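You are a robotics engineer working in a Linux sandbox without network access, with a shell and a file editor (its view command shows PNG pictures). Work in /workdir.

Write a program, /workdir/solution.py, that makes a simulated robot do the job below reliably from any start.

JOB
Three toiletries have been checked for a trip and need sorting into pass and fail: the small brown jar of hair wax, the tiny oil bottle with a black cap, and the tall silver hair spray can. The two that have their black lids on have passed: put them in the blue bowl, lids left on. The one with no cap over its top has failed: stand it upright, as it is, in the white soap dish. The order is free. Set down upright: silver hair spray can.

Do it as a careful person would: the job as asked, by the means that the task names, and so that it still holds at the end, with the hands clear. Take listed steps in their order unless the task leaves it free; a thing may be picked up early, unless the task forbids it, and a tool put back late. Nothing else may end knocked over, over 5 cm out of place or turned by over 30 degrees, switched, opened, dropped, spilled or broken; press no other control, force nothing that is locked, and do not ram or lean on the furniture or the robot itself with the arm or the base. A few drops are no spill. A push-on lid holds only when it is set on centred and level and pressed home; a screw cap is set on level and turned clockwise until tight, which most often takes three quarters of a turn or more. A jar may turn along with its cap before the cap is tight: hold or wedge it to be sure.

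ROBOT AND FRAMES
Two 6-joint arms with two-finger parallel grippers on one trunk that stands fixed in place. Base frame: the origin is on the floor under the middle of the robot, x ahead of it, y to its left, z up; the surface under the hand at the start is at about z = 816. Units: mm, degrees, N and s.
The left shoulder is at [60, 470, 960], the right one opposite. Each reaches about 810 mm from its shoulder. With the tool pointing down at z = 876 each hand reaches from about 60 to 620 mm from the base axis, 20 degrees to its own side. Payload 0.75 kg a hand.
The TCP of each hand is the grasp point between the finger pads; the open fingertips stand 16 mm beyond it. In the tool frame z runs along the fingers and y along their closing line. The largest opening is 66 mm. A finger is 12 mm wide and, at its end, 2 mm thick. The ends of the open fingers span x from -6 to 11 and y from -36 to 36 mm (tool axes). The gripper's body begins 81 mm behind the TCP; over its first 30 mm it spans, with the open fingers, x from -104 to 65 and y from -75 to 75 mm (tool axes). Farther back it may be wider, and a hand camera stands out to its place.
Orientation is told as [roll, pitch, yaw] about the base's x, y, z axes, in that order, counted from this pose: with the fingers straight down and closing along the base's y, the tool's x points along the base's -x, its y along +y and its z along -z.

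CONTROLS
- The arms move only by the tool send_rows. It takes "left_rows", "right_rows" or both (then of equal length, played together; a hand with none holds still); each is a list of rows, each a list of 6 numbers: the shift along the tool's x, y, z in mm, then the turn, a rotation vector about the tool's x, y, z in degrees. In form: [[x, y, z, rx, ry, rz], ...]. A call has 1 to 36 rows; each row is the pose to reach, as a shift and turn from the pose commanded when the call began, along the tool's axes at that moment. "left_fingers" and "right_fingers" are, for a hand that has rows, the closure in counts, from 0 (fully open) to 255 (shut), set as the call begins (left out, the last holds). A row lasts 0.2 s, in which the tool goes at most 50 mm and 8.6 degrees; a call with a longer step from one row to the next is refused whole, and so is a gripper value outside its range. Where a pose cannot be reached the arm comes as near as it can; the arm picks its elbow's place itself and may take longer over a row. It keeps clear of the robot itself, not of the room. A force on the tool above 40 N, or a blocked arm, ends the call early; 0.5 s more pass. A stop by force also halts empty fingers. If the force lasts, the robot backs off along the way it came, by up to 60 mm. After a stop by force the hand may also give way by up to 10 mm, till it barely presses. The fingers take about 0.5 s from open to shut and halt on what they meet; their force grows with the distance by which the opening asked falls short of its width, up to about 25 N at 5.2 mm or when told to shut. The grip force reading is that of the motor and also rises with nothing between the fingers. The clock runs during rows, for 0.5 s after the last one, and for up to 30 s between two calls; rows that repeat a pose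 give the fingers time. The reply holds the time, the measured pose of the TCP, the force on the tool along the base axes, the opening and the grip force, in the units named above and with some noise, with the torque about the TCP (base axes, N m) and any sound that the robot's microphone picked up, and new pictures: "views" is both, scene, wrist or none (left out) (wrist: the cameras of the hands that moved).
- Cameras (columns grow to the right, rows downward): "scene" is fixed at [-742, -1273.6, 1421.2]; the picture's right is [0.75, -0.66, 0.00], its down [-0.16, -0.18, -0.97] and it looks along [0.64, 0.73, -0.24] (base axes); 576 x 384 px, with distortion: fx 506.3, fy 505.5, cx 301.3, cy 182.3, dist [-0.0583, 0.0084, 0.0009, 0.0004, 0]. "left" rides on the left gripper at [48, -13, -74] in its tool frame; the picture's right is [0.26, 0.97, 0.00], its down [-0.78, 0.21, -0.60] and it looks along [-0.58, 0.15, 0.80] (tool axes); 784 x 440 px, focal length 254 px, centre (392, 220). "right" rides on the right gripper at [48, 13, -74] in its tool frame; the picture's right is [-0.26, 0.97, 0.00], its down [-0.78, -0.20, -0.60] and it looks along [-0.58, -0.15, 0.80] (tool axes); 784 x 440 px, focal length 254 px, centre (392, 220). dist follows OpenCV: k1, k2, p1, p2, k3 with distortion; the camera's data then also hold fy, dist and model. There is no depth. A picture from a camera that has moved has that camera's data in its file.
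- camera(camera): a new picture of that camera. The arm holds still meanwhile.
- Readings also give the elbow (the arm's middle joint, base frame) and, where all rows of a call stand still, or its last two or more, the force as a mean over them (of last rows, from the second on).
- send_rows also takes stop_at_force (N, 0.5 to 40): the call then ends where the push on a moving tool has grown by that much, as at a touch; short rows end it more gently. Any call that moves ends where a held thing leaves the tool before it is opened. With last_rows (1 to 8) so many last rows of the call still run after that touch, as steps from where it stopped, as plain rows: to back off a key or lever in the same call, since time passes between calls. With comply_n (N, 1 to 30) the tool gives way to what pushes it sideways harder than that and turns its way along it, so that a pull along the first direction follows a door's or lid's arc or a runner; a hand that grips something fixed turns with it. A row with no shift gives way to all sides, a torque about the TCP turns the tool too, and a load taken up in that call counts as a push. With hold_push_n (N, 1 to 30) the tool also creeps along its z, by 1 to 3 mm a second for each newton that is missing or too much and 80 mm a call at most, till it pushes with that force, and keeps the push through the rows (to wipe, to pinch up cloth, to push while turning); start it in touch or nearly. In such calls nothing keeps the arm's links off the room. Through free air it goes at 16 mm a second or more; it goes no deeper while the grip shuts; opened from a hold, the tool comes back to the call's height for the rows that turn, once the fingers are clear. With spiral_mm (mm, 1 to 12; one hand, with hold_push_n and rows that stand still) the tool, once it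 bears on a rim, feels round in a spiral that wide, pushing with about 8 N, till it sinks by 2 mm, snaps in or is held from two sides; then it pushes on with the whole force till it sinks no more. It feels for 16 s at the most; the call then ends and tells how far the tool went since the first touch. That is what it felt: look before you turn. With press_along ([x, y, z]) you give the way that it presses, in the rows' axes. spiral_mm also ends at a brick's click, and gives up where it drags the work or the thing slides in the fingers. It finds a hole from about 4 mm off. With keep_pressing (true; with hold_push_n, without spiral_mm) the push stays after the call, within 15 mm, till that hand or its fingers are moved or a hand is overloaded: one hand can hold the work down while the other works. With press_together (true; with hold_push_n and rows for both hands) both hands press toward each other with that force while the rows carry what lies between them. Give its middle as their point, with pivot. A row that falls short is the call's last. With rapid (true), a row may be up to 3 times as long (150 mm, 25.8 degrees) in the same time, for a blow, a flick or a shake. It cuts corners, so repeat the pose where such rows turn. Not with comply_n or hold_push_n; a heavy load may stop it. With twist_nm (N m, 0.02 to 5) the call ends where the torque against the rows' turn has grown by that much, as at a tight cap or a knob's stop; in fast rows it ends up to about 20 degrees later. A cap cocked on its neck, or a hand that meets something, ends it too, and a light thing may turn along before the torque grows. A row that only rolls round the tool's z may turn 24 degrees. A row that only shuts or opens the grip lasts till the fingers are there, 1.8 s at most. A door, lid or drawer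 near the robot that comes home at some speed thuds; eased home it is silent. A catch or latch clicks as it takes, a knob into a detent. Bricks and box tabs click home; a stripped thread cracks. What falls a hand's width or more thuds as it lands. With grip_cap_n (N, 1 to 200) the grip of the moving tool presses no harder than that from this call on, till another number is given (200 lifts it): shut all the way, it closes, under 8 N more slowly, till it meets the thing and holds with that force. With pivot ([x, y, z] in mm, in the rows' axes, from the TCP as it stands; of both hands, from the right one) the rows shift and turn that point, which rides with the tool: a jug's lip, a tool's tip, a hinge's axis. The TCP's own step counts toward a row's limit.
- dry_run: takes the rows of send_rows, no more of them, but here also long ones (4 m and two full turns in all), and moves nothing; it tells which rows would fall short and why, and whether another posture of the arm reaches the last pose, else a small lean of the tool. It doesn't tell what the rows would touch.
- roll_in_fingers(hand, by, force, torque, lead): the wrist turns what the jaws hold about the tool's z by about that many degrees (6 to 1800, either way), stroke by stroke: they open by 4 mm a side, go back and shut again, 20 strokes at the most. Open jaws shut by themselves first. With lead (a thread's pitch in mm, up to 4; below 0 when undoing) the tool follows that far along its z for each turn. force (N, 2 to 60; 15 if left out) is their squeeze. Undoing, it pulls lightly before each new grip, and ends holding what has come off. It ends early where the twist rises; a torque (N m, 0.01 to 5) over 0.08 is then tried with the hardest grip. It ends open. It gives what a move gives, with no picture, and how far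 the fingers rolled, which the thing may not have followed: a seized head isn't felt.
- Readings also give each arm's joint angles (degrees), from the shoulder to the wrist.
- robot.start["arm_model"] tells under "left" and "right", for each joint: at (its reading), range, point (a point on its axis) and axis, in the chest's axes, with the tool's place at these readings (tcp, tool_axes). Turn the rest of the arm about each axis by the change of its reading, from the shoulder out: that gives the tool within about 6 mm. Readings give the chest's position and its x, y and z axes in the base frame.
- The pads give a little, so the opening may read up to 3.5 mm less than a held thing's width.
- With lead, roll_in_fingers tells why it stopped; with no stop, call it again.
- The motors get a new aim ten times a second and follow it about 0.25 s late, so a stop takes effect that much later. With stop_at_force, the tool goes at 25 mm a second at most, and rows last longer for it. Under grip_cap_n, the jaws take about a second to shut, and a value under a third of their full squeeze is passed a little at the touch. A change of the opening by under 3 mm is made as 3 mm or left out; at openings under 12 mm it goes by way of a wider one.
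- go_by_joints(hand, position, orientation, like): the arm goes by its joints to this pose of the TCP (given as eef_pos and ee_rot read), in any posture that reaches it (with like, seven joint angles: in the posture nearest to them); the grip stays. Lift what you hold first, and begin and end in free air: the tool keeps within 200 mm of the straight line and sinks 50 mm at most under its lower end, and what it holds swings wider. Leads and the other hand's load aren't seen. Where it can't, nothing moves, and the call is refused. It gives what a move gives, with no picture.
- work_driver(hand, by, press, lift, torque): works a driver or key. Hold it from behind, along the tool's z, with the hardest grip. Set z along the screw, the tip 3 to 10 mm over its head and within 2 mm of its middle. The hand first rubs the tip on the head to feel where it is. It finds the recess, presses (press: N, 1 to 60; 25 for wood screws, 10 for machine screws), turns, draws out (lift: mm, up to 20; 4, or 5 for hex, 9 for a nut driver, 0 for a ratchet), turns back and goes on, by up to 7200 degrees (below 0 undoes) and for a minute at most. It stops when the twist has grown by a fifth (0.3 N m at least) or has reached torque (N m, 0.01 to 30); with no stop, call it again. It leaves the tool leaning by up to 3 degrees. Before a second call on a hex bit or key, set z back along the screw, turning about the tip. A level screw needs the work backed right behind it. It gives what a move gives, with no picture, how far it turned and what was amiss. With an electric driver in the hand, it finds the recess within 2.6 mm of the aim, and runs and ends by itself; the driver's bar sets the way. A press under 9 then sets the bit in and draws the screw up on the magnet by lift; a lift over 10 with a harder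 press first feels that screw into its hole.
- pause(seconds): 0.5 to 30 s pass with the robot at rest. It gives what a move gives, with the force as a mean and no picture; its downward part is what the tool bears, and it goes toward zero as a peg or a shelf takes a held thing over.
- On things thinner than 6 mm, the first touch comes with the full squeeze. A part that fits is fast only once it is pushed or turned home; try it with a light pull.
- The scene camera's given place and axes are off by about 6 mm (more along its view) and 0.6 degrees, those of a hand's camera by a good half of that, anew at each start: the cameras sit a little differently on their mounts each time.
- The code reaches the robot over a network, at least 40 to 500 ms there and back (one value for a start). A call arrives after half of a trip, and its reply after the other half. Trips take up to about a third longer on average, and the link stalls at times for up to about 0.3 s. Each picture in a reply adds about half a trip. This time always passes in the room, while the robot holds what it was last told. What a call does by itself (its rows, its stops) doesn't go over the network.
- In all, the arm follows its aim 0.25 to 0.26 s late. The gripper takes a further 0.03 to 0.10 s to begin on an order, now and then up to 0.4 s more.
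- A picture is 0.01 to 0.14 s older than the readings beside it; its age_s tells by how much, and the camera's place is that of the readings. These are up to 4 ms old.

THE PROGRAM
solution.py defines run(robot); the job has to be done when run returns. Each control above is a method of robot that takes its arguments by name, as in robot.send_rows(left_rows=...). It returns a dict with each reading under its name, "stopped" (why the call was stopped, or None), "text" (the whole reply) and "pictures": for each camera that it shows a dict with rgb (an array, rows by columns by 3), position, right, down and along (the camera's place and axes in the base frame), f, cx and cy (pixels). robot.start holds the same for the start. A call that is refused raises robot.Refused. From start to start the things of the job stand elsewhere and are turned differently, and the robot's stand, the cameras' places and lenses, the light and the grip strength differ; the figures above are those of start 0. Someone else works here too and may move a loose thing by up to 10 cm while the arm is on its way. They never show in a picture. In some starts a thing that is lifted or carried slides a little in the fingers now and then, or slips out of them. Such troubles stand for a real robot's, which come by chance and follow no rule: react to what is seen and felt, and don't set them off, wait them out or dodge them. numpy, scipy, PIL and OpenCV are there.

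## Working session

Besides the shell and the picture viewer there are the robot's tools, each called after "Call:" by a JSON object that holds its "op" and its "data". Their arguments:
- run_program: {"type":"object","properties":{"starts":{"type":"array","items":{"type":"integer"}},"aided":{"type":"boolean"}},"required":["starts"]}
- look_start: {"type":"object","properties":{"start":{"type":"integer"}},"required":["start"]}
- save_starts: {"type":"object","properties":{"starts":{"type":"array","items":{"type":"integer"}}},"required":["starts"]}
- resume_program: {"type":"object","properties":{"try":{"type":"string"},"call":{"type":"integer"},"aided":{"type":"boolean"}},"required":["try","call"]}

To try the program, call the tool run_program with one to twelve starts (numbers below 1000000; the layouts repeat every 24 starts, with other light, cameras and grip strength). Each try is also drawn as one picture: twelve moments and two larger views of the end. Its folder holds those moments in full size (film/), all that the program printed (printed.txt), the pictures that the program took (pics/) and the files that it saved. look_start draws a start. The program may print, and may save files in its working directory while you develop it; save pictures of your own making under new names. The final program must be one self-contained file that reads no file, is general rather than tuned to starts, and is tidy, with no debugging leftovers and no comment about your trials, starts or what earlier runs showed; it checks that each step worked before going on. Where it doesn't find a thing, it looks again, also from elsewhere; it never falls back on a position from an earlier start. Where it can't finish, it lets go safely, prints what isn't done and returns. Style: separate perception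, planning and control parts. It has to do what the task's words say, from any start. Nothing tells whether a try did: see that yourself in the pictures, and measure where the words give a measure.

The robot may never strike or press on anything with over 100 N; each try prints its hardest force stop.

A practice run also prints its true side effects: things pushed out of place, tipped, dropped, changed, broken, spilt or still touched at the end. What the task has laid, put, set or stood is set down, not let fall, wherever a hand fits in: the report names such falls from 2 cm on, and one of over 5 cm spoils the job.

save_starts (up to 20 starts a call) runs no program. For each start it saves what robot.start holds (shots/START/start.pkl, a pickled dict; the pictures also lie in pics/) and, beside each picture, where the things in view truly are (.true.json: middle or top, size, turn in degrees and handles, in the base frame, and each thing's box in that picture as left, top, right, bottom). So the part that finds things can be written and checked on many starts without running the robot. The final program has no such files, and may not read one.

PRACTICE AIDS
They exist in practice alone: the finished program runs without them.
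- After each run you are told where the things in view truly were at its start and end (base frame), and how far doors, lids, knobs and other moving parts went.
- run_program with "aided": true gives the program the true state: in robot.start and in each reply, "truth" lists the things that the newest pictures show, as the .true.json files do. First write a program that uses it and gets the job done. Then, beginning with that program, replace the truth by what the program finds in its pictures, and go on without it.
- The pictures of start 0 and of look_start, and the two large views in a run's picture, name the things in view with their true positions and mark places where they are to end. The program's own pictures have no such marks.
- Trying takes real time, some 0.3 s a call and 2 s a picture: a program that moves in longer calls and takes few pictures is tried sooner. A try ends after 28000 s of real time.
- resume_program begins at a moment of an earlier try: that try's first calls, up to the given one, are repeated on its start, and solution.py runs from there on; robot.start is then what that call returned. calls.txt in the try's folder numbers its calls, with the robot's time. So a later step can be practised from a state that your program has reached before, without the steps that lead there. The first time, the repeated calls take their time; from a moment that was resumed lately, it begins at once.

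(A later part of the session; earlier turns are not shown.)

```bash
cd /workdir; cat src/10_geometry.py src/15_linkage.py src/20_shapes.py
```

```text
"""Sort three toiletries: the lidded two into the bowl, the open spray can upright into the soap dish.

The parts, in order: geometry, shapes, perception, planning, control, and the job itself.
Lengths are in mm and angles in degrees; a pose is a 4 x 4 matrix in the base frame.
"""
import copy
import itertools
from dataclasses import dataclass

import cv2
import numpy as np
from scipy import ndimage, spatial
from scipy.spatial.transform import Rotation

COUNTER_Z = 816.0
HANDS = ("left", "right")
UP = np.array([0.0, 0.0, 1.0])


# ---------------------------------------------------------------- geometry

def pose_of(position=(0, 0, 0), rotation=None):
    pose = np.eye(4)
    pose[:3, 3] = position
    if rotation is not None:
        pose[:3, :3] = rotation
    return pose


def turn(rotvec):
    return Rotation.from_rotvec(rotvec, degrees=True).as_matrix()


def rotvec_of(rotation):
    return Rotation.from_matrix(rotation).as_rotvec(degrees=True)


def turn_about(point, rotation):
    return pose_of(point - rotation @ point, rotation)


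def shifted(pose, by):
    return pose_of(pose[:3, 3] + by, pose[:3, :3])


def backed(tool, by):
    """The tool's pose drawn back along its fingers."""
    return shifted(tool, -by * tool[:3, 2])


def carry(pose, points):
    return points @ pose[:3, :3].T + pose[:3, 3]


def unit(vectors):
    return vectors / np.maximum(np.linalg.norm(vectors, axis=-1, keepdims=True), 1e-9)


def level(heading):
    return np.array([np.cos(np.radians(heading)), np.sin(np.radians(heading)), 0.0])


def heading_of(vector):
    return np.degrees(np.arctan2(vector[1], vector[0]))


def tilt_of(pose):
    return np.degrees(np.arccos(np.clip(pose[2, 2], -1, 1)))


def righted(rotation):
    """The rotation, tipped the shortest way till its z is upright."""
    return turn(unit(np.cross(rotation[:, 2], UP)) * tilt_of(rotation)) @ rotation


def apart(a, b):
    """The distance between two poses as seen from above."""
    return np.linalg.norm(a[:2, 3] - b[:2, 3])


def lies(pose):
    return tilt_of(pose) > 45


def angle_between(a, b):
    return abs((a - b + 180) % 360 - 180)


def ramp(value, low, high):
    return np.clip((value - low) / (high - low), 0, 1)


FINGERS_DOWN = np.diag([-1.0, 1.0, -1.0])


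def tool_rotation(heading, lean):
    """Fingers down and closing level, then leaning so that they point toward the heading."""
    return turn(heading * UP) @ turn([0, -lean, 0]) @ FINGERS_DOWN


# ---------------------------------------------------------------- planning

class Linkage:
    """An arm's geometry. Its angles: swing, upper arm's rise, elbow bend, forearm roll, wrist bend, tool roll."""

    def __init__(self, model, chest):
        points, readings, ranges = (np.array(model[key], float) for key in ("point", "at", "range"))
        shoulder, elbow, wrist = points[[1, 3, 5]]
        self.shoulder = carry(chest, shoulder)
        self.upper, self.fore, self.hand = (np.linalg.norm(b - a) for a, b in
                                            ((shoulder, elbow), (elbow, wrist), (wrist, np.array(model["tcp"]))))
        rise = np.degrees(np.arcsin((elbow - shoulder)[2] / self.upper))
        bend = np.degrees(np.arccos(unit(elbow - shoulder) @ unit(wrist - elbow)))
        self.low = np.array([-110, rise + readings[1] - ranges[1, 1], 9, -100, 10, ranges[6, 0] + 15])
        self.high = np.array([110, 150, bend - readings[3] + ranges[3, 1], 100, ranges[5, 1], ranges[6, 1] - 15])

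    def angles(self, pose):
        to_wrist = pose[:3, 3] - self.hand * pose[:3, 2] - self.shoulder
        swing = np.arctan2(to_wrist[1], to_wrist[0])
        bend = np.arccos(np.clip((to_wrist @ to_wrist - self.upper ** 2 - self.fore ** 2) / (2 * self.upper * self.fore), -1, 1))
        rise = (np.arctan2(to_wrist[2], np.hypot(*to_wrist[:2]))
                + np.arctan2(self.fore * np.sin(bend), self.upper + self.fore * np.cos(bend)))
        own = self._forearm(swing, rise - bend).T @ pose[:3, :3]
        roll, wrist = np.arctan2(own[1, 2], own[0, 2]), np.arccos(np.clip(own[2, 2], -1, 1))
        return np.degrees([swing, rise, bend, roll, wrist, np.arctan2(own[2, 1], -own[2, 0])])

    def pose(self, angles):
        swing, rise, bend = np.radians(angles[:3])
        forearm = self._forearm(swing, rise - bend)
        rotation = forearm @ Rotation.from_euler("ZYZ", angles[3:], degrees=True).as_matrix()
        position = self.upper * self._forearm(swing, rise)[:, 2] + self.fore * forearm[:, 2] + self.hand * rotation[:, 2]
        return pose_of(self.shoulder + position, rotation)

    def axes(self, angles):
        """The turn of the tool for one degree at each joint, as columns."""
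        rotation = self.pose(angles)[:3, :3]
        return np.array([rotvec_of(self.pose(angles + step)[:3, :3] @ rotation.T) for step in np.eye(6)]).T

    @staticmethod
    def _forearm(swing, rise):
        """Axes of a link: x below it, y to its left, z along it."""
        (c, s), (cr, sr) = (np.cos(swing), np.sin(swing)), (np.cos(rise), np.sin(rise))
        return np.array([[c * sr, -s, c * cr], [s * sr, c, s * cr], [-cr, 0, sr]])

    def leeway(self, angles):
        """Degrees left to the nearest limit of a joint. The elbow stays well bent: a stretched arm reads friction as force."""
        return min((angles - self.low).min(), (self.high - angles).min(), (angles[2] - 26) / 1.5)

    def within_limits(self, angles):
        """The nearest angles that the arm can take; an overstretched arm draws in toward the shoulder."""
        short = max(0, self.low[2] + 1.5 - angles[2])
        return np.clip(angles + short * np.array([0, 0.5, 1, 0, -0.5, 0]), self.low + 1.5, self.high - 1.5)

# ---------------------------------------------------------------- shapes

class Shape:
    """A thing of the job. Its own frame has the origin in the middle of its foot, and z along its axis."""

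    radius = height = 0.0
    surface = np.zeros((1, 3))

    def middle(self, pose):
        return pose[:3, 3] + self.height / 2 * pose[:3, 2]

    def solid(self, pose, grown=0.0):
        """Points of the thing's surface, moved out by so much."""
        points = carry(pose, self.surface)
        return points + grown * unit(points - self.middle(pose))

    def rested(self, pose, support=None, base=COUNTER_Z * UP):
        """The pose raised or lowered till the thing rests on the support that stands at base, or on the counter."""
        points = self.solid(pose) - base
        floor = support.floor_at(np.linalg.norm(points[:, :2], axis=1)) if support else 0.0
        return shifted(pose, (floor - points[:, 2]).max() * UP)

    def distance(self, points):
        """From these points (own frame) to the upright hull of the thing; below zero inside."""
        beyond = np.c_[self.beside(points[:, :2]), np.abs(points[:, 2] - self.height / 2) - self.height / 2]
        return np.linalg.norm(beyond.clip(min=0), axis=1) + beyond.max(axis=1).clip(max=0)

    def beside(self, places):
        return np.linalg.norm(places, axis=1) - self.radius

    def wall_distance(self, points):
        """From these points (own frame) to what would stop a hand."""
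        return self.distance(points)


class RoundShape(Shape):
    """A body of revolution, given by its (radius, height) corners from the foot up.

    colours: bands of its side as (name, from, to); the last one is also its top's.
    grip: the height at which to take it.
    """

    cue = "edge"
    yaws = (0,)

    def __init__(self, name, corners, colours, grip=None):
        self.name, self.colours, self.grip = name, colours, grip
        self.corners = np.array(corners, float)
        self.radius, self.height = self.corners.max(axis=0)
        heights = np.r_[self.corners[:, 1], np.arange(20, self.height, 20)]
        self.surface = np.array([self.radius_at(z) * level(heading) + z * UP
                                 for z in heights for heading in range(0, 360, 30)])
        self._samples = {}

    @property
    def width(self):
        return 2 * self.radius_at(self.grip)

    def radius_at(self, z):
        return np.interp(z, self.corners[:, 1], self.corners[:, 0], left=-1, right=-1)

    def outline(self, eye, step):
        """Points on the outline as seen from the eye, with their outward normals (own frame).

        Long sides get fewer, so that the ends count as much as they.
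        """
        far, azimuth = max(np.hypot(eye[0], eye[1]), 1e-3), np.arctan2(eye[1], eye[0])
        ring = np.vstack([[0, 0], self.corners, [0, self.height]])
        run = np.diff(ring, axis=0)
        out = unit(np.c_[run[:, 1], -run[:, 0]])
        lift = out[:, 1] * (eye[2] - ring[:-1, 1]) - out[:, 0] * ring[:-1, 0]
        rows = []
        for i in range(len(run)):
            if abs(lift[i]) < out[i, 0] * far:
                angle = np.arccos(-lift[i] / (out[i, 0] * far))
                a, b = (np.array([r * np.cos(angle) - far, r * np.sin(angle), z - eye[2]]) for r, z in ring[i:i + 2])
                count = round(min(np.linalg.norm(np.cross(unit(a + b), b - a)), 3 * self.radius) / step + 0.3)
                for part in (np.arange(count) + 0.5) / max(count, 1):
                    rows += [[*(ring[i] + part * run[i]), side * angle, *out[i]] for side in (-1, 1)]
            if i and run[i - 1, 0] * run[i, 1] > run[i - 1, 1] * run[i, 0]:
                count = max(8, round(2 * np.pi * ring[i, 0] / step))
                for angle in (np.arange(count) + 0.5) * 2 * np.pi / count:
                    a, b = out[i - 1:i + 1, 0] * far * np.cos(angle) + lift[i - 1:i + 1]
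                    if a * b < 0:
                        rows.append([*ring[i], angle, *(abs(b) * out[i - 1] + abs(a) * out[i])])
        r, z, angle, out_r, out_z = np.array(rows).reshape(-1, 5).T
        cos, sin = np.cos(angle + azimuth), np.sin(angle + azimuth)
        points, normals = np.c_[r * cos, r * sin, z], unit(np.c_[out_r * cos, out_r * sin, out_z])
        seen = ~self._hidden(points + 0.3 * normals, eye) & ~self._hidden(points + 0.3 * normals, eye, -1)
        return points[seen], normals[seen]

    def _hidden(self, points, eye, way=1):
        sight = points[:, None] + way * np.arange(1, 120, 1.5)[:, None] * unit(eye - points)[:, None]
        return (np.hypot(sight[..., 0], sight[..., 1]) < self.radius_at(sight[..., 2])).any(axis=1)

    def patches(self, eye):
        """Points of known colour on the side that faces the eye, and the names of these colours."""
        azimuth = np.arctan2(eye[1], eye[0])
        points, names = [], []
        for name, low, high in self.colours if np.hypot(eye[0], eye[1]) > self.radius + 0.2 * abs(eye[2]) else []:
            for z in np.linspace(low, high, 3):
                for angle in azimuth + np.radians([-45, 0, 45]):
                    r = self.radius_at(z) + 0.3
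                    points.append([r * np.cos(angle), r * np.sin(angle), z])
                    names.append(name)
        name = self.colours[-1][0]
        for angle in np.radians([0, 90, 180, 270]):
            r = 0.6 * self.corners[-1, 0]
            points.append([r * np.cos(angle), r * np.sin(angle), self.height + 0.3])
            names.append(name)
        points = np.array(points)
        seen = ~self._hidden(points, eye)
        return points[seen], [name for name, keep in zip(names, seen) if keep]

    def groups(self, eyes):
        """Sorts many viewpoints into like ones: yields their indices, one eye for all, and their azimuths."""
        offset = eyes - [0, 0, self.height / 2]
        reach = np.linalg.norm(offset, axis=1)
        slope = np.round(np.degrees(np.arccos(offset[:, 2] / reach)) / 4).astype(int)
        size = np.round(np.log(reach) / 0.25).astype(int)
        keys = 100 * slope + size
        for key in np.unique(keys):
            index = np.flatnonzero(keys == key)
            polar, distance = np.radians(4 * (key // 100)), np.exp(0.25 * (key % 100))
            if key not in self._samples:
                eye = np.array([distance * np.sin(polar), 0, distance * np.cos(polar) + self.height / 2])
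                self._samples[key] = (*self.outline(eye, self.radius / 5), *self.patches(eye))
            yield index, self._samples[key], np.arctan2(eyes[index, 1], eyes[index, 0])


class BowlShape(RoundShape):
    """A round shape that is open at the top."""

    inside = np.array([(0, 7), (41, 7), (56, 18), (71, 42), (82, 70.5)])

    def floor_at(self, radius):
        return np.interp(radius, *self.inside.T)

    def wall_distance(self, points):
        radii = np.arange(0, self.inside[-1, 0] + 0.1, 2.0)
        return np.hypot(np.hypot(points[:, :1], points[:, 1:2]) - radii, points[:, 2:] - self.floor_at(radii)).min(axis=1) - 2

    def holds(self, pose, shape, thing):
        place = carry(np.linalg.inv(pose), shape.middle(thing))
        return np.hypot(*place[:2]) < self.radius - 18 and place[2] < self.height + 15


class DishShape(Shape):
    """A shallow oblong dish, known by the thin bright lines of its rim and ribs."""

    name = "soap dish"
    cue = "ridge"
    yaws = range(0, 180, 9)
    half, corner = np.array([60.7, 43.1]), 24.0
    radius, height, floor = 68.0, 24.0, 10.0
    ribs, rib_half = (-30.9, -10.3, 10.3, 30.9), 21.0

    def __init__(self):
        rim = self.outline(200 * UP, 15.0)[0]
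        self.surface = np.vstack([rim, rim * [1, 1, 0]])

    def beside(self, places):
        return np.linalg.norm((np.abs(places) - self.half + self.corner).clip(min=0), axis=1) - self.corner - 2

    def floor_at(self, radius):
        return np.full_like(radius, self.floor)

    def holds(self, pose, shape, thing):
        foot = carry(np.linalg.inv(pose), thing[:3, 3])
        return tilt_of(thing) < 6 and np.all(np.abs(foot[:2]) < self.half - shape.radius - 10)

    def outline(self, eye, step):
        angle = np.radians(np.arange(0.5, 360, 1.0))
        circle = np.c_[np.cos(angle), np.sin(angle)]
        rim = np.sign(circle) * (self.half - self.corner) + self.corner * circle
        rim = np.vstack([rim, rim[:1]])
        way = np.r_[0, np.cumsum(np.linalg.norm(np.diff(rim, axis=0), axis=1))]
        here, ahead = (np.c_[[np.interp(np.arange(0, way[-1] - 1, step) + k, way, c) for c in rim.T]].T for k in (0, 0.5))
        points = [[*point, self.height] for point in here]
        tangents = [[*tangent, 0] for tangent in ahead - here]
        for x in self.ribs:
            for y in np.arange(-self.rib_half + step / 2, self.rib_half, step):
                points.append([x, y, self.floor])
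                tangents.append([0, 1, 0])
        points = np.array(points)
        return points, unit(np.cross(tangents, eye - points))

    def patches(self, eye):
        points = np.array([[x, y, self.floor] for x in (-40, -20, 0, 20, 40) for y in (-15, 15)], float)
        return points, ["pale"] * len(points)

    def groups(self, eyes):
        eye = eyes.mean(axis=0)
        yield np.arange(len(eyes)), (*self.outline(eye, 10.0), *self.patches(eye)), np.zeros(len(eyes))


JAR = RoundShape("hair wax jar", [(24, 0), (25.7, 2), (25.7, 56), (27.7, 56.1), (27.7, 70), (26.3, 71.6)],
                 [("warm", 15, 45), ("black", 60, 69)], grip=38)
BOTTLE = RoundShape("oil bottle", [(14, 0), (15.6, 2), (15.6, 45), (13.8, 50), (10.8, 54.5), (8.5, 57), (8.5, 64),
                                   (11.6, 64.1), (11.6, 80), (10.2, 81.6)],
                    [("warm", 10, 50), ("black", 68, 79)], grip=37)
CAN = RoundShape("hair spray can", [(22, 0), (23, 1.5), (23, 163), (21.8, 169), (17.9, 177.5), (13, 183),
                                    (13, 188), (1.7, 188.1), (1.7, 191), (7.5, 191.1), (7.5, 201), (6.3, 202.7)],
                 [("grey", 15, 75), ("grey", 100, 160), ("pale", 192, 199)], grip=132)
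BOWL = BowlShape("blue bowl", [(35, 0), (58, 15), (74, 40), (84, 70.5)], [("blue", 30, 66)])
DISH = DishShape()

GOALS = {JAR: BOWL, BOTTLE: BOWL, CAN: DISH}
SHAPES = (JAR, CAN, BOTTLE, BOWL, DISH)
```

```bash
cd /workdir; cat src/30_perception.py
```

```text
# ---------------------------------------------------------------- perception

DIRECTIONS = 16
FINGER_EDGE = np.array([[14.4, 44.5, -10.0], [8.6, 33.3, 17.3], [-1.4, 33.0, 16.6], [-10.5, 35.4, -10.0]])
FINGER_BACK = np.array([[-27.0, 39.8, -60.0], [-22.0, 38.0, -85.0], [5.0, 85.0, -85.0], [16.0, 86.0, -52.0],
                        [15.0, 72.0, -33.0], [17.5, 51.0, -24.0]])
PAD_MIDDLE = np.array([2.5, 0.0, 0.0])
FULL_OPENING = 66.0


def sample(image, pixels):
    """The image's values at these (column, row) places, interpolated."""
    flat = pixels.reshape(-1, pixels.shape[-2], 2).astype(np.float32)
    values = cv2.remap(image, flat, None, cv2.INTER_LINEAR, borderMode=cv2.BORDER_REPLICATE)
    return values.reshape(pixels.shape[:-1] + image.shape[2:])


def blurred(image, sigma):
    return cv2.GaussianBlur(image, (0, 0), sigma)


class View:
    """A hand camera's picture with the camera's pose, and the cues that are drawn from it.

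    tint: the camera's colour cast; if not given, it is taken from the picture's bright half.
    """

    def __init__(self, picture, pose, mount, opening, tint=None):
        self.rgb = np.ascontiguousarray(picture["rgb"], np.uint8)
        self.focal = picture["f"]
        self.centre = np.array([picture["cx"], picture["cy"]]) - 0.5
        self.pose = pose
        self.free = self._fingerless = self._free_of_fingers(mount, opening)
        smooth = blurred(self.rgb.astype(np.float32), 1.0)
        grey = smooth.mean(axis=2)
        bright = self.free & (grey >= np.median(grey[self.free]))
        white = np.median(smooth[bright], axis=0)
        self.tint = white / white.mean() if tint is None else tint
        self.tones = self._tones(self.rgb.astype(np.float32) / (white.mean() * self.tint))
        self.colours = self._colours(blurred(self.tones, 1.3))
        self._cues = {}

    @property
    def eye(self):
        return self.pose[:3, 3]

    def pixels(self, in_camera):
        return in_camera[..., :2] / np.maximum(in_camera[..., 2:], 5.0) * self.focal + self.centre

    def in_camera(self, points):
        return (points - self.eye) @ self.pose[:3, :3]

    def rays(self, pixels):
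        return np.c_[(pixels - self.centre) / self.focal, np.ones(len(pixels))] @ self.pose[:3, :3].T

    def on_level(self, pixels, height):
        """Where the rays through these pixels meet a level plane; far away if they do not point down."""
        rays = self.rays(pixels)
        return self.eye + rays * ((height - self.eye[2]) / np.minimum(rays[:, 2:], -1e-3))

    def cells(self, in_camera):
        """The rows and columns of these points, and whether the picture shows these places."""
        pixels = self.pixels(in_camera)
        column = np.clip(pixels[..., 0] + 0.5, 0, self.free.shape[1] - 1).astype(np.intp)
        row = np.clip(pixels[..., 1] + 0.5, 0, self.free.shape[0] - 1).astype(np.intp)
        return row, column, self.free[row, column] & (in_camera[..., 2] > 20)

    def shows(self, points):
        return self.cells(self.in_camera(points))[2]

    def seen_from(self, pose):
        """The same picture, as if the camera had this pose."""
        other = copy.copy(self)
        other.pose = pose
        return other

    def without(self, solids):
        """The same view, less what these solids cover; each is given by points of its surface."""
        covered = np.zeros(self.free.shape, np.uint8)
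        for seen in map(self.in_camera, solids):
            corners = np.round(self.pixels(seen[seen[:, 2] > 8])).astype(np.int32)
            if len(corners) > 2:
                cv2.fillConvexPoly(covered, cv2.convexHull(corners), 1)
        part = copy.copy(self)
        part.free = self.free & (cv2.dilate(covered, np.ones((9, 9), np.uint8)) == 0)
        return part

    def _free_of_fingers(self, mount, opening):
        covered = np.zeros(self.rgb.shape[:2], np.uint8)
        for side in (-1, 1):
            corners = (np.vstack([FINGER_EDGE, FINGER_BACK]) + [0, (opening - FULL_OPENING) / 2, 0]) * [1, side, 1]
            outline = self.pixels(carry(np.linalg.inv(mount), corners))
            cv2.fillPoly(covered, [np.round(outline).astype(np.int32)], 1)
        covered[[0, -1]] = covered[:, [0, -1]] = 1
        return cv2.dilate(covered, np.ones((7, 7), np.uint8)) == 0

    @staticmethod
    def _tones(balanced):
        """Lightness, redness and blueness on a log scale; all are zero on the white counter."""
        red, green, blue = np.moveaxis(np.log((balanced + 0.15) / 1.15), 2, 0)
        return np.dstack([(red + green + blue) / 3, red - green, blue - (red + green) / 2]).astype(np.float32)

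    @staticmethod
    def _colours(tones):
        light, red, blue = np.moveaxis(tones, 2, 0)
        plain = ramp(np.hypot(red, blue), 0.11, 0.06)
        bluish = ramp(blue - red, 0.1, 0.2) * ramp(light, -0.9, -0.6)
        return {"black": ramp(light, -0.35, -0.6) * ramp(np.hypot(red, blue), 0.2, 0.12),
                "warm": ramp(red - blue, 0.04, 0.12) * ramp(light, 0.05, -0.05),
                "blue": bluish,
                "grey": plain * ramp(light, -0.95, -0.7) * ramp(light, 0.05, -0.1),
                "pale": plain * ramp(light, -0.6, -0.35),
                "ground": np.maximum(plain * ramp(light, -0.55, -0.35), bluish)}

    def cue(self, kind, slack):
        """For each direction, how surely a sharp edge (or bright ridge) lies within slack pixels."""
        if (kind, 0) not in self._cues:
            strength, normal = self._edges() if kind == "edge" else self._ridges()
            strength = np.where(self._fingerless, 255 * strength ** 2 / (1 + strength ** 2), 0).astype(np.float32)
            agreements = (ramp(np.cos(2 * (normal - np.float32(np.pi * k / DIRECTIONS))), 0.72, 0.92)
                          for k in range(DIRECTIONS))
            self._cues[kind, 0] = [(strength * agreement).astype(np.uint8) for agreement in agreements]
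        if (kind, slack) not in self._cues:
            window = cv2.getStructuringElement(cv2.MORPH_ELLIPSE, (2 * slack + 1, 2 * slack + 1))
            self._cues[kind, slack] = np.array([cv2.dilate(layer, window) for layer in self._cues[kind, 0]])
        return self._cues[kind, slack]

    def _edges(self):
        def slopes(sigma):
            smooth = blurred(self.tones, sigma)
            dx, dy = (cv2.Sobel(smooth, -1, a, 1 - a, scale=1 / 8) for a in (1, 0))
            xx, yy, xy = (dx * dx).sum(2), (dy * dy).sum(2), (dx * dy).sum(2)
            return np.sqrt(xx + yy), 0.5 * np.arctan2(2 * xy, xx - yy)
        (fine, normal), (broad, _) = slopes(1.1), slopes(3.0)
        return np.maximum(fine - broad, 0) / 0.011, normal

    def _ridges(self):
        smooth = blurred(self.tones[..., 0], 1.7)
        xx, yy, xy = (-cv2.Sobel(smooth, -1, a, b) for a, b in ((2, 0), (0, 2), (1, 1)))
        normal = 0.5 * np.arctan2(2 * xy, xx - yy)
        pixels, across = np.indices(normal.shape)[::-1].transpose(1, 2, 0), np.dstack([np.cos(normal), np.sin(normal)])
        light = blurred(self.tones[..., 0], 1.0)
        beside = np.maximum(sample(light, pixels + 3.5 * across), sample(light, pixels - 3.5 * across))
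        return np.maximum(light - beside, 0) / 0.018, normal

    def trace(self, kind, pixels, normals, reach):
        """From each pixel along its normal: the way to the likeliest edge or ridge, and its weight."""
        offsets = np.arange(-2 * reach - 5, 2 * reach + 5.01, 0.5)
        across = pixels[:, None] + offsets[:, None] * normals[:, None]
        along = normals[:, None, ::-1] * [1, -1]
        profile = np.mean([sample(self.tones, across + k * along) for k in (-2, -1, 0, 1, 2)], axis=0)
        if kind == "ridge":
            light = ndimage.gaussian_filter1d(profile[..., 0], 2.0, axis=1)
            crest = light - np.maximum(np.roll(light, 7, axis=1), np.roll(light, -7, axis=1))
            crest = ndimage.maximum_filter1d(crest, 3, axis=1)
            strength = np.maximum(-ndimage.gaussian_filter1d(light, 2.0, axis=1, order=2), 0) * 4 / 0.006
            strength *= ramp(crest, 0.0, 0.015)
        elif kind == "blue":
            strength = np.maximum(ndimage.gaussian_filter1d(profile @ [0, 1, -1], 2.0, axis=1, order=1), 0) / 0.01
        else:
            slope = ndimage.gaussian_filter1d(np.exp(profile), 1.6, axis=1, order=1) * 2
            strength = np.maximum(slope[..., 0], 0) / 0.06 if kind == "dark" else np.linalg.norm(slope, axis=2) / 0.02
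        left, middle, right = strength[:, :-2], strength[:, 1:-1], strength[:, 2:]
        peaks = np.where((middle >= left) & (middle > right), middle, 0)
        best = np.argmax(np.sqrt(peaks) * np.exp(-0.5 * (offsets[1:-1] / reach) ** 2), axis=1)[:, None]
        a, b, c, peak = (np.take_along_axis(v, best, 1)[:, 0] for v in (left, middle, right, peaks))
        way = offsets[1 + best[:, 0]] + np.clip(0.25 * (a - c) / np.minimum(a - 2 * b + c, -1e-6), -0.25, 0.25)
        return way, peak ** 2 / (1 + peak ** 2)


def fit_outline(view, outline, kind, pose, spread, pivot, reaches, start=None):
    """Moves a pose till its outline lies on the picture's edges; gives it with the share that does.

    The share counts for less where it all lies on one side.
    spread: how far the given pose may be off, as three shifts and three turns about the pivot.
    """
    change, share = np.zeros(6), 0.0
    if start is not None:
        change[:3] = start[:3, 3] - pose[:3, 3]
    centre = carry(pose, pivot)

    def moved():
        return shifted(turn_about(centre, turn(change[3:])) @ pose, change[:3])

    for reach in reaches:
        now = moved()
        points, normals = outline(carry(np.linalg.inv(now), view.eye))
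        points, normals = carry(now, points), normals @ now[:3, :3].T
        shown = view.shows(points) if kind != "dark" else np.ones(len(points), bool)
        if shown.sum() < 12:
            return now, 0.0
        points, normals = points[shown], normals[shown]
        seen, across = view.in_camera(points), normals @ view.pose[:3, :3]
        way, weight = view.trace(kind, view.pixels(seen), unit(across[:, :2]), reach)
        gain = normals * (view.focal / seen[:, 2] / np.linalg.norm(across[:, :2], axis=1))[:, None]
        slopes = np.c_[gain, np.radians(np.cross(points - centre - change[:3], gain))]
        step = np.zeros(6)
        for _ in range(4):
            trust = weight / (1 + ((way - slopes @ step) / (0.5 * reach)) ** 2) ** 2 * min(1, 60 / len(way))
            stiffness = np.diag(1 / np.square(spread))
            step = np.linalg.solve((slopes.T * trust) @ slopes + stiffness, slopes.T @ (trust * way) - stiffness @ change)
        change += step
        hits = weight * (np.abs(way - slopes @ step) < 1.2)
        share = hits.mean() * ramp(np.linalg.norm(hits @ unit(across[:, :2])) / (hits.sum() + 1e-6), 1.0, 0.65)
    return moved(), share


def measure_mount(view, mount):
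    """The camera's true pose in the tool frame, from the outline of the open fingertips; or None."""
    parts = np.linspace(0.1, 0.9, 12)[:, None]
    edges = [(FINGER_EDGE[i] * [1, side, 1], FINGER_EDGE[i + 1] * [1, side, 1], side) for side in (-1, 1) for i in range(3)]
    points = np.vstack([a + parts * (b - a) for a, b, _ in edges])
    tangents = np.repeat([side * (b - a) for a, b, side in edges], len(parts), axis=0)

    def outline(eye):
        return points, unit(np.cross(tangents, eye - points))

    tool = view.pose @ np.linalg.inv(mount)
    steps = np.arange(-12, 12.1, 1.0)
    shifts = np.stack(np.meshgrid(steps, steps, steps), -1).reshape(-1, 3)
    seen = view.in_camera(carry(tool, points)[::2] + shifts[:, None])
    normals = unit((outline(mount[:3, 3])[1][::2] @ mount[:3, :3])[:, :2])
    outside, inside = (sample(view.tones[..., 0].copy(), view.pixels(seen) + k * normals) for k in (2.5, -2.5))
    start = shifted(tool, shifts[np.clip(outside - inside, -0.5, 0.5).sum(axis=1).argmax()])
    found, share = fit_outline(view, outline, "dark", tool, [4, 4, 4, 0.2, 0.2, 0.2], mount[:3, 3], (3, 2, 1.5, 1), start)
    return np.linalg.inv(found) @ view.pose if share > 0.7 else None


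def straight_lines(view):
    """The picture's straight lines, each as the normal of its plane through the eye, and their weights."""
    found = cv2.createLineSegmentDetector().detect(cv2.cvtColor(view.rgb, cv2.COLOR_RGB2GRAY))[0]
    ends = np.zeros((0, 2, 2)) if found is None else found.reshape(-1, 2, 2)
    length = np.linalg.norm(ends[:, 0] - ends[:, 1], axis=1)
    column, row = ends.mean(axis=1).astype(int).T
    keep = (length > 20) & view.free[row.clip(0, view.free.shape[0] - 1), column.clip(0, view.free.shape[1] - 1)]
    return unit(np.cross(view.rays(ends[keep, 0]), view.rays(ends[keep, 1]))), length[keep] / 40


def vote_attitude(planes, weights, covariance, span):
    """The turn, of up to span degrees about each axis, that brings most lines onto the room's axes."""
    steps = np.linspace(-span, span, 2 * int(max(span / 0.8, 4)) + 1)
    turns = np.stack(np.meshgrid(steps, steps, steps), -1).reshape(-1, 3)
    misses = np.degrees(np.abs(turn(turns).astype(np.float32) @ planes.T.astype(np.float32)).min(axis=1))
    cost = 0.25 * ((turns @ np.linalg.inv(covariance)) * turns).sum(axis=1)
    return turns[np.argmax(np.exp(-0.5 * (misses / 0.7) ** 2) @ np.sqrt(weights) - cost)]


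def measure_attitude(view, covariance):
    """The turn that the room's lines call for in the view's attitude, and the information behind it."""
    planes, weights = straight_lines(view)
    best, prior = vote_attitude(planes, weights, covariance, 2.5), np.linalg.inv(covariance)
    for tolerance in (0.8, 0.6, 0.5, 0.4, 0.4):
        turned = planes @ turn(best).T
        axis = np.abs(turned).argmin(axis=1)
        miss, slopes = np.degrees(turned[np.arange(len(axis)), axis]), np.cross(turned, np.eye(3)[axis])
        trust = np.exp(-0.5 * (miss / tolerance) ** 2) * weights / 0.6 ** 2
        information = (slopes.T * trust) @ slopes
        best = best - np.linalg.solve(information + prior, slopes.T @ (trust * miss) + prior @ best)
    return best, information


def match(view, shape, rotation, places, slack):
    """For the shape at each of these places: how well edges and colours agree, and how much is in view."""
    edges, colour, in_view = np.zeros(len(places)), np.ones(len(places)), np.zeros(len(places))
    cue = view.cue(shape.cue, slack)
    origins = view.in_camera(places).astype(np.float32)
    axes = (rotation.T @ view.pose[:3, :3]).astype(np.float32)
    for index, (points, normals, patches, names), azimuth in shape.groups((view.eye - places) @ rotation):
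        if not len(points) or not len(patches):
            continue
        cos, sin = (f(azimuth)[:, None].astype(np.float32) for f in (np.cos, np.sin))
        frames = np.stack([cos * axes[0] + sin * axes[1], cos * axes[1] - sin * axes[0], np.ones_like(cos) * axes[2]], 1)
        row, column, shown = view.cells(points.astype(np.float32) @ frames + origins[index, None])
        across = normals.astype(np.float32) @ frames
        direction = np.rint(np.arctan2(across[..., 1], across[..., 0]) * (DIRECTIONS / np.pi)).astype(np.intp) % DIRECTIONS
        edges[index] = (cue[direction, row, column] * shown).sum(axis=1) / 255 / np.maximum(shown.sum(axis=1), 1)
        in_view[index] = shown.mean(axis=1)
        row, column, shown = view.cells(patches.astype(np.float32) @ frames + origins[index, None])
        for name in set(names):
            own = np.array(names) == name
            votes = (view.colours[name][row[:, own], column[:, own]] * shown[:, own]).sum(axis=1)
            colour[index] *= ramp((votes + 0.3) / (shown[:, own].sum(axis=1) + 0.6), -0.2, 0.7)
    return edges, colour, in_view


@dataclass
class Sighting:
    """A fitted pose, how well the outline in view agrees, how much of it is in view, and what that is worth as proof."""
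    pose: np.ndarray
    quality: float
    in_view: float
    worth: float


def slack_at(view, point, tolerance):
    return int(np.clip(round(tolerance * view.focal / np.linalg.norm(point - view.eye)), 1, 7))


def grounded(view, shape, middles, rotation):
    """For each place of the shape's middle, how surely the counter (or the bowl) shows around it.

    A lying can must have it on both flanks.
    """
    def bare(offsets):
        row, column, shown = view.cells(view.in_camera(middles[:, None] * [1, 1, 0] + [0, 0, COUNTER_Z] + offsets))
        return ramp(((view.colours["ground"][row, column] * shown).sum(axis=1) + 0.5) / (shown.sum(axis=1) + 1), 0.0, 0.45)

    if shape is CAN and lies(rotation):
        axis = rotation[:, 2]
        return np.min([bare([along * axis + side * out * np.cross(axis, UP) for along in (-50, 0, 50) for out in (45, 65)])
                       for side in (-1, 1)], axis=0)
    return bare([(shape.radius + 14) * level(heading) for heading in range(0, 360, 45)])


def refine(view, shape, pose, spread):
    """Fits the shape to the picture from a near guess."""
    distance = np.linalg.norm(shape.middle(pose) - view.eye)
    step = max(2.0, distance / 130, shape.radius / 16)
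    reach = float(np.clip(600 / distance, 2, 5))
    pose, share = fit_outline(view, lambda eye: shape.outline(eye, step), shape.cue, pose, spread,
                              shape.height / 2 * UP, (reach, 0.7 * reach, 1.5, 1.0))
    edges, colour, in_view = match(view, shape, pose[:3, :3], pose[None, :3, 3], slack_at(view, pose[:3, 3], 1.5))
    quality = np.sqrt(share * edges[0]) * colour[0]
    return Sighting(pose, quality, in_view[0], quality * ramp(in_view[0], 0.0, 0.7) ** 0.5)


def grid(centre, span, step):
    """Points this far apart within span (x, y, z) of the centre."""
    axes = [np.arange(-(reach // gap), reach // gap + 1) * gap for reach, gap in zip(span, step * np.array([1, 1, 2]))]
    return centre + np.stack(np.meshgrid(*axes), -1).reshape(-1, 3)


def guesses(view, shape, centre, span, rotations, step, keep, spacing, expected=False):
    """The likeliest poses of the shape, at least spacing apart, with its middle within span (x, y, z) of the centre.

    Unless the thing is expected there, the counter has to show around it.
    """
    middles = grid(centre, span, step)
    middles = middles[np.any([view.shows(middles + part * shape.height * rotations[0][:, 2])
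                              for part in (-0.5, 0, 0.5)] + [view.shows(middles + shape.radius * level(heading))
                                                             for heading in range(0, 360, 90)], axis=0)]
    if not len(middles):
        return []
    slack = slack_at(view, middles[np.linalg.norm(middles - centre, axis=1).argmin()], 0.65 * step)
    scores = []
    for rotation in rotations:
        edges, colour, in_view = match(view, shape, rotation, middles - shape.height / 2 * rotation[:, 2], slack)
        footing = 1.0 if expected else grounded(view, shape, middles, rotation)
        scores.append(edges * colour * ramp(in_view, 0.1, 0.7) ** 0.5 * footing)
    best, scores = np.argmax(scores, axis=0), np.max(scores, axis=0)
    poses = []
    while len(poses) < keep and scores.max() > 0.2:
        middle, rotation = middles[scores.argmax()], rotations[best[scores.argmax()]]
        poses.append(pose_of(middle - shape.height / 2 * rotation[:, 2], rotation))
        scores[np.linalg.norm(middles - middle, axis=1) < spacing] = 0
    return poses


def search(view, shape, centre, span, rotations, step, keep, spread, expected=False):
    """Sightings fitted from the likeliest poses, the best first."""
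    sightings = []
    for pose in guesses(view, shape, centre, span, rotations, step, keep, 3.5 * step, expected):
        sighting = refine(view, shape, pose, spread)
        if not expected:
            sighting.worth *= grounded(view, shape, shape.middle(sighting.pose)[None], sighting.pose[:3, :3])[0]
        sightings.append(sighting)
    return sorted(sightings, key=lambda sighting: -sighting.worth)
```

```bash
cd /workdir; cat src/35_scene.py
```

```text
@dataclass
class Shot:
    """A hand camera's picture, with the tool's pose as read and the fingers' opening."""
    picture: dict
    reading: np.ndarray
    opening: float


class Calibration:
    """How an arm's readings differ from the truth, as learnt from its pictures."""

    PRIOR = np.diag(np.square([1.2, 1.0, 1.0, 3.0, 1.8, 2.2]))
    DRIFT = np.diag(np.square([0.05, 0.1, 0.1, 0.25, 0.25, 0.25]))

    def __init__(self, linkage, shot):
        self.linkage = linkage
        self.offsets, self.covariance, self.shift = np.zeros(6), self.PRIOR, np.zeros(3)
        axes = np.column_stack([shot.picture[axis] for axis in ("right", "down", "along")])
        self.mount = np.linalg.inv(shot.reading) @ pose_of(shot.picture["position"], axes)
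        self.first_view = View(shot.picture, shot.reading @ self.mount, self.mount, shot.opening)

    def true(self, reading):
        return shifted(self.linkage.pose(self.linkage.angles(reading) + self.offsets), self.shift)

    def angles_for(self, tool):
        """The joint angles that are read when the tool truly has this pose."""
        return self.linkage.angles(shifted(tool, -self.shift)) - self.offsets

    def view(self, shot):
        return View(shot.picture, self.true(shot.reading) @ self.mount, self.mount, shot.opening, self.first_view.tint)

    def begin(self, shots):
        """Finds the camera's mount from the open fingers, and the joints' offsets from the room's lines."""
        mounts = [measure_mount(self.view(shot), self.mount) for shot in shots]
        places = [mount[:3, 3] for mount in mounts if mount is not None]
        if places:
            self.mount = pose_of(np.median(places, axis=0), self.mount[:3, :3])
        planes, weights = map(np.concatenate, zip(*(straight_lines(self.view(shot)) for shot in shots)))
        axes = self.linkage.axes(self.linkage.angles(shots[-1].reading))
        spread = axes @ self.covariance @ axes.T
        self.offsets = self.covariance @ axes.T @ np.linalg.solve(spread, vote_attitude(planes, weights, spread, 12))
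        for shot in shots:
            self.learn(shot, self.view(shot))

    def learn(self, shot, view):
        """A Kalman step on the joints' offsets. Gives the camera's pose after it."""
        covariance = self.covariance + self.DRIFT
        axes = self.linkage.axes(self.linkage.angles(shot.reading) + self.offsets)
        spread = axes @ covariance @ axes.T
        change, information = measure_attitude(view, spread)
        self.offsets = self.offsets + covariance @ axes.T @ np.linalg.solve(spread, change)
        gain = covariance @ axes.T @ information @ np.linalg.inv(np.eye(3) + spread @ information)
        self.covariance = covariance - gain @ axes @ covariance
        return self.true(shot.reading) @ self.mount


WORK_MIDDLE, WORK_SPAN = np.array([390.0, 40.0, COUNTER_Z]), (230, 460, 0)
COUNTER_CELLS = grid(WORK_MIDDLE, (170, 460, 0), 10.0)
CLUTTER_HEIGHT = 35.0
FAINT, SURE = 0.33, 0.55


def tilted(tilts, step):
    return [turn(heading * UP) @ turn([0, tilt, 0]) for tilt in tilts for heading in range(0, 360, step)]


def find_bowl(view):
    """Each point on the border of the blue votes for the middle of a rim that passes through it."""
    slopes = np.dstack(np.gradient(blurred(view.colours["blue"], 2.5))[::-1])[::2, ::2]
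    row, column = np.nonzero(view.free[::2, ::2] & (np.linalg.norm(slopes, axis=2) > 0.08))
    pixels, along = 2.0 * np.c_[column, row], unit(slopes[row, column])[:, ::-1] * [1, -1]
    a, b = (view.on_level(pixels + way * along, COUNTER_Z + BOWL.height) for way in (-1, 1))
    votes = (a + b) / 2 + BOWL.radius * np.cross(unit(b - a), UP) - BOWL.height * UP
    votes = votes[np.all(np.abs(votes - WORK_MIDDLE)[:, :2] < WORK_SPAN[:2], axis=1)]
    if len(votes) < 20:
        return []
    backers = max(spatial.KDTree(votes).query_ball_point(votes[::5], 10), key=len)
    pose, share = fit_outline(view, lambda eye: BOWL.outline(eye, 3.0), "blue", pose_of(votes[backers].mean(axis=0)),
                              (20, 20, 5, 0.3, 0.3, 0.3), BOWL.height * UP, (12, 6, 3, 2, 1.5))
    in_view = view.shows(carry(pose, BOWL.outline(carry(np.linalg.inv(pose), view.eye), 3.0)[0])).mean()
    return [Sighting(pose, share, in_view, ramp(share, 0.0, 0.7))]


def find_standing(view, shape):
    if shape is BOWL:
        return find_bowl(view)
    return search(view, shape, WORK_MIDDLE + shape.height / 2 * UP, WORK_SPAN, [turn(yaw * UP) for yaw in shape.yaws],
                  step=4.0, keep=5, spread=(20, 20, 10, 0.3, 0.3, 5))


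def find_lying(view, shape, pose, span, headings, expected=False):
    """A fine search around a lying pose. The can's sides fade into its shadow, so less is asked of its outline."""
    rotations = [turn((heading + yaw) * UP) @ pose[:3, :3] for heading in headings for yaw in range(-10, 11, 2)]
    sightings = search(view, shape, shape.middle(pose), (span, span, 6), rotations,
                       step=3.0, keep=3, spread=(6, 6, 4, 2, 2, 2), expected=expected)
    for sighting in sightings if shape is CAN else []:
        sighting.quality, sighting.worth = 1.15 * sighting.quality, 1.15 * sighting.worth
    return sightings


def find_fallen(view, shape):
    """Only a near view of a whole thing proves which way round it lies."""
    places = guesses(view, shape, WORK_MIDDLE + shape.radius * UP, WORK_SPAN, tilted([90], 10),
                     step=6.0, keep=3, spacing=0.4 * shape.height)
    sightings = [sighting for pose in places for sighting in find_lying(view, shape, pose, 0.3 * shape.height, (0, 180))]
    for sighting in sightings:
        if sighting.in_view < 0.85 or np.linalg.norm(shape.middle(sighting.pose) - view.eye) > 430:
            sighting.worth = min(0.8 * sighting.worth, SURE - 0.05)
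    return sightings


def find_tumbled(view, shape, bowl):
    return search(view, shape, bowl[:3, 3] + 42 * UP, (56, 56, 16), tilted(range(20, 121, 20), 20),
                  step=4.0, keep=5, spread=(10, 10, 8, 10, 10, 10))


def find_near(view, shape, pose, askew):
    """Looks for the shape close to this pose; askew tells whether it may have tilted."""
    if shape is BOWL:
        return [sighting for sighting in find_bowl(view) if apart(sighting.pose, pose) < 30]
    if lies(pose) and not askew:
        sightings = find_lying(view, shape, pose, 24, (0,), expected=True)
        for sighting in sightings:
            if sighting.in_view < 0.85 and shape is CAN:
                sighting.pose = shifted(sighting.pose, (pose - sighting.pose)[:3, 3] @ pose[:3, 2] * pose[:3, 2])
        return sightings
    yaws, tilt = (-6, 0, 6) if shape is DISH or lies(pose) else (0,), 6 if askew else 0.3
    return search(view, shape, shape.middle(pose), (24, 24, 6), [turn(yaw * UP) @ pose[:3, :3] for yaw in yaws],
                  step=3.0, keep=2, spread=(15, 15, 4, tilt, tilt, 5), expected=True)


def held_at(in_hand):
    """How far from a held thing's foot the pads are."""
    return carry(np.linalg.inv(in_hand), PAD_MIDDLE)[2]


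def find_held(view, shape, in_hand, mount):
    """A held thing's pose in the tool frame: it may have slid between the pads, or swung about their closing line."""
    view = view.seen_from(mount)

    def fitted(pose):
        return fit_outline(view, lambda eye: shape.outline(eye, 2.0), "edge", pose, (2, 0.5, 2, 0.5, 2, 0.1),
                           carry(np.linalg.inv(pose), PAD_MIDDLE), (5, 3.5, 2, 1.5))

    slides = np.array([[across, 0, along] for across in range(-8, 9, 2)
                       for along in np.arange(held_at(in_hand) - shape.height - 8, 20, 2)])
    best, score = in_hand, 0.0
    for swing in range(-24, 25, 3):
        pose = turn_about(PAD_MIDDLE, turn([0, swing, 0])) @ in_hand
        moves = slides @ np.c_[np.cross([0, 1, 0], pose[:3, 2]), [0, 1, 0], pose[:3, 2]].T
        edges, _, in_view = match(view, shape, pose[:3, :3], pose[:3, 3] + moves, 4)
        scores = edges * np.sqrt(in_view)
        if scores.max() > score:
            best, score = shifted(pose, moves[scores.argmax()]), scores.max()
    (stayed, stayed_share), (moved, moved_share) = fitted(in_hand), fitted(best)
    if moved_share > max(1.25 * stayed_share, 0.4):
        return moved
    return stayed if stayed_share > 0.4 else in_hand


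class Scene:
    """Where the things were last, how far that is trusted, where else they may be, and where the counter is not bare."""

    def __init__(self):
        self.poses, self.hints = {}, {shape: [] for shape in SHAPES}
        self.trust = dict.fromkeys(SHAPES, 0.0)
        self._rough = np.full(len(COUNTER_CELLS), 0.5)
        self._clutter = spatial.KDTree(np.zeros((0, 2)))

    def note(self, shape, pose, trust):
        self.poses[shape], self.trust[shape], self.hints[shape] = pose, trust, []

    def doubt(self, shape):
        self.trust[shape] *= 0.5

    def sure(self, shape):
        return self.trust[shape] >= SURE

    def in_goal(self, shape):
        goal = GOALS.get(shape)
        return goal in self.poses and self.sure(shape) and goal.holds(self.poses[goal], shape, self.poses[shape])

    def contents(self, support):
        return [shape for shape, goal in GOALS.items() if goal is support and self.in_goal(shape)]

    def solid(self, shape, grown=0.0):
        return shape.solid(self.poses[shape], grown)

    def gaps(self, points, but):
        """For each thing but these, its least distance from the points."""
        return {shape: shape.wall_distance(carry(np.linalg.inv(pose), points)).min()
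                for shape, pose in self.poses.items() if shape not in but and self.trust[shape] > FAINT / 2}

    def room(self, points, but):
        return min(self.gaps(points, but).values(), default=np.inf)

    def clutter_gaps(self, points):
        """From each point to the nearest unknown thing on the counter, as seen from above."""
        return self._clutter.query(points[:, :2], distance_upper_bound=120)[0]

    def heights(self, points):
        """Of each point above the counter, or above an unknown thing that may lie there."""
        return points[:, 2] - COUNTER_Z - CLUTTER_HEIGHT * (self.clutter_gaps(points) < 18)

    def offset_of(self, views):
        """The shift that brings what an arm's views show onto the counter, and onto what is known already."""
        heights, misses = [], []
        for view in views:
            for shape in SHAPES:
                for sighting in find_standing(view, shape)[:1]:
                    if sighting.worth >= SURE and sighting.in_view > 0.6:
                        heights.append(COUNTER_Z - sighting.pose[2, 3])
                        if self.sure(shape) and apart(self.poses[shape], sighting.pose) < 70:
                            misses.append((self.poses[shape] - sighting.pose)[:2, 3])
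        return np.r_[np.median(misses or [[0, 0]], axis=0), np.median(heights or [0])]

    def update(self, view, shapes, wanted=(), fallen=False):
        """Takes in a view; gives those of the shapes that it shows. What is in its goal and not seen goes with that."""
        before, placed = dict(self.poses), [shape for shape in GOALS if self.in_goal(shape)]
        seen = [shape for shape in shapes if self._follow(self._unhidden(view, shape), shape, shape in wanted, fallen)]
        for shape in placed:
            if self.poses[shape] is before[shape]:
                self.poses[shape] = shifted(before[shape], (self.poses[GOALS[shape]] - before[GOALS[shape]])[:3, 3])
        self._map_counter(view)
        return seen

    def _map_counter(self, view):
        known = [shape for shape in self.poses if self.sure(shape)]
        view = view.without([self.solid(shape, 14) for shape in known])
        row, column, shown = view.cells(view.in_camera(COUNTER_CELLS[:, None] + grid(np.zeros(3), (4, 4, 0), 2.0)))
        slope = np.hypot(*np.gradient(blurred(view.tones[..., 0], 2.0)))[row, column]
        judged = shown.all(axis=1) & (np.linalg.norm(COUNTER_CELLS - view.eye, axis=1) < 520)
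        self._rough[judged] = (self._rough + ((slope > 0.016).mean(axis=1) > 0.2))[judged] / 2
        for shape in known:
            self._rough[shape.distance(carry(np.linalg.inv(self.poses[shape]), COUNTER_CELLS + 10 * UP)) < 14] = 0
        self._clutter = spatial.KDTree(COUNTER_CELLS[self._rough > 0.65, :2])

    def _unhidden(self, view, shape):
        def far(other):
            return np.linalg.norm(other.middle(self.poses[other]) - view.eye)

        limit = far(shape) if shape in GOALS and shape in self.poses else np.inf
        return view.without([self.solid(other) for other in GOALS
                             if other is not shape and self.sure(other) and far(other) < limit])

    def _follow(self, view, shape, wanted, fallen):
        """Looks for the shape where it was last and, if it is missed there, all over the view."""
        if shape in self.poses and self._confirm(view, shape, wanted):
            return True
        if self.sure(shape) and not wanted and shape not in (CAN, BOWL):
            return False
        found = find_standing(view, shape)
        if fallen and wanted and shape in GOALS and not any(sighting.worth > 0.75 for sighting in found):
            found += find_fallen(view, shape)
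            if GOALS[shape] is BOWL and self.sure(BOWL):
                found += find_tumbled(view, shape, self.poses[BOWL])
        found = sorted((sighting for sighting in found if sighting.worth > FAINT and not self._taken(shape, sighting.pose)),
                       key=lambda sighting: -sighting.worth)
        if found and found[0].worth >= SURE + 0.05 * self.sure(shape):
            self.note(shape, found[0].pose, found[0].worth)
            return True
        self.hints[shape] += found[:2]
        return False

    def _confirm(self, view, shape, wanted):
        """Whether the thing is where it was last. Only a good view of it corrects its pose."""
        pose, placed = self.poses[shape], self.in_goal(shape)
        if not lies(pose):
            pose = shape.rested(pose, *((GOALS[shape], self.poses[GOALS[shape]][:3, 3]) if placed else ()))
        in_view = match(view, shape, pose[:3, :3], pose[None, :3, 3], 1)[2][0]
        sight = view.eye - shape.middle(pose)
        clarity = ramp(in_view, 0.4, 0.9) * ramp(np.linalg.norm(sight), 520, 380)
        if not wanted and clarity == 0 or lies(pose) and not self.sure(shape):
            return False
        for sighting in find_near(view, shape, pose, askew=wanted and placed)[:1]:
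            if sighting.quality > (0.4 if self.sure(shape) else SURE) and sighting.worth > 0.25:
                good = wanted or not self.sure(shape) or (unit(sight)[2] > 0.7 and in_view > 0.7)
                self.note(shape, sighting.pose if good else self.poses[shape], max(sighting.worth, self.trust[shape]))
                return True
        if wanted or not (placed and GOALS[shape] is BOWL):
            self.trust[shape] *= 1 - 0.5 * clarity
        return False

    def _taken(self, shape, pose):
        """Whether another thing surely is where the shape would be."""
        return any(other.distance(carry(np.linalg.inv(self.poses[other]), shape.middle(pose)[None]))[0] < min(shape.radius, 25) - 8
                   for other in GOALS if other is not shape and GOALS[other] is not shape and self.sure(other))
```

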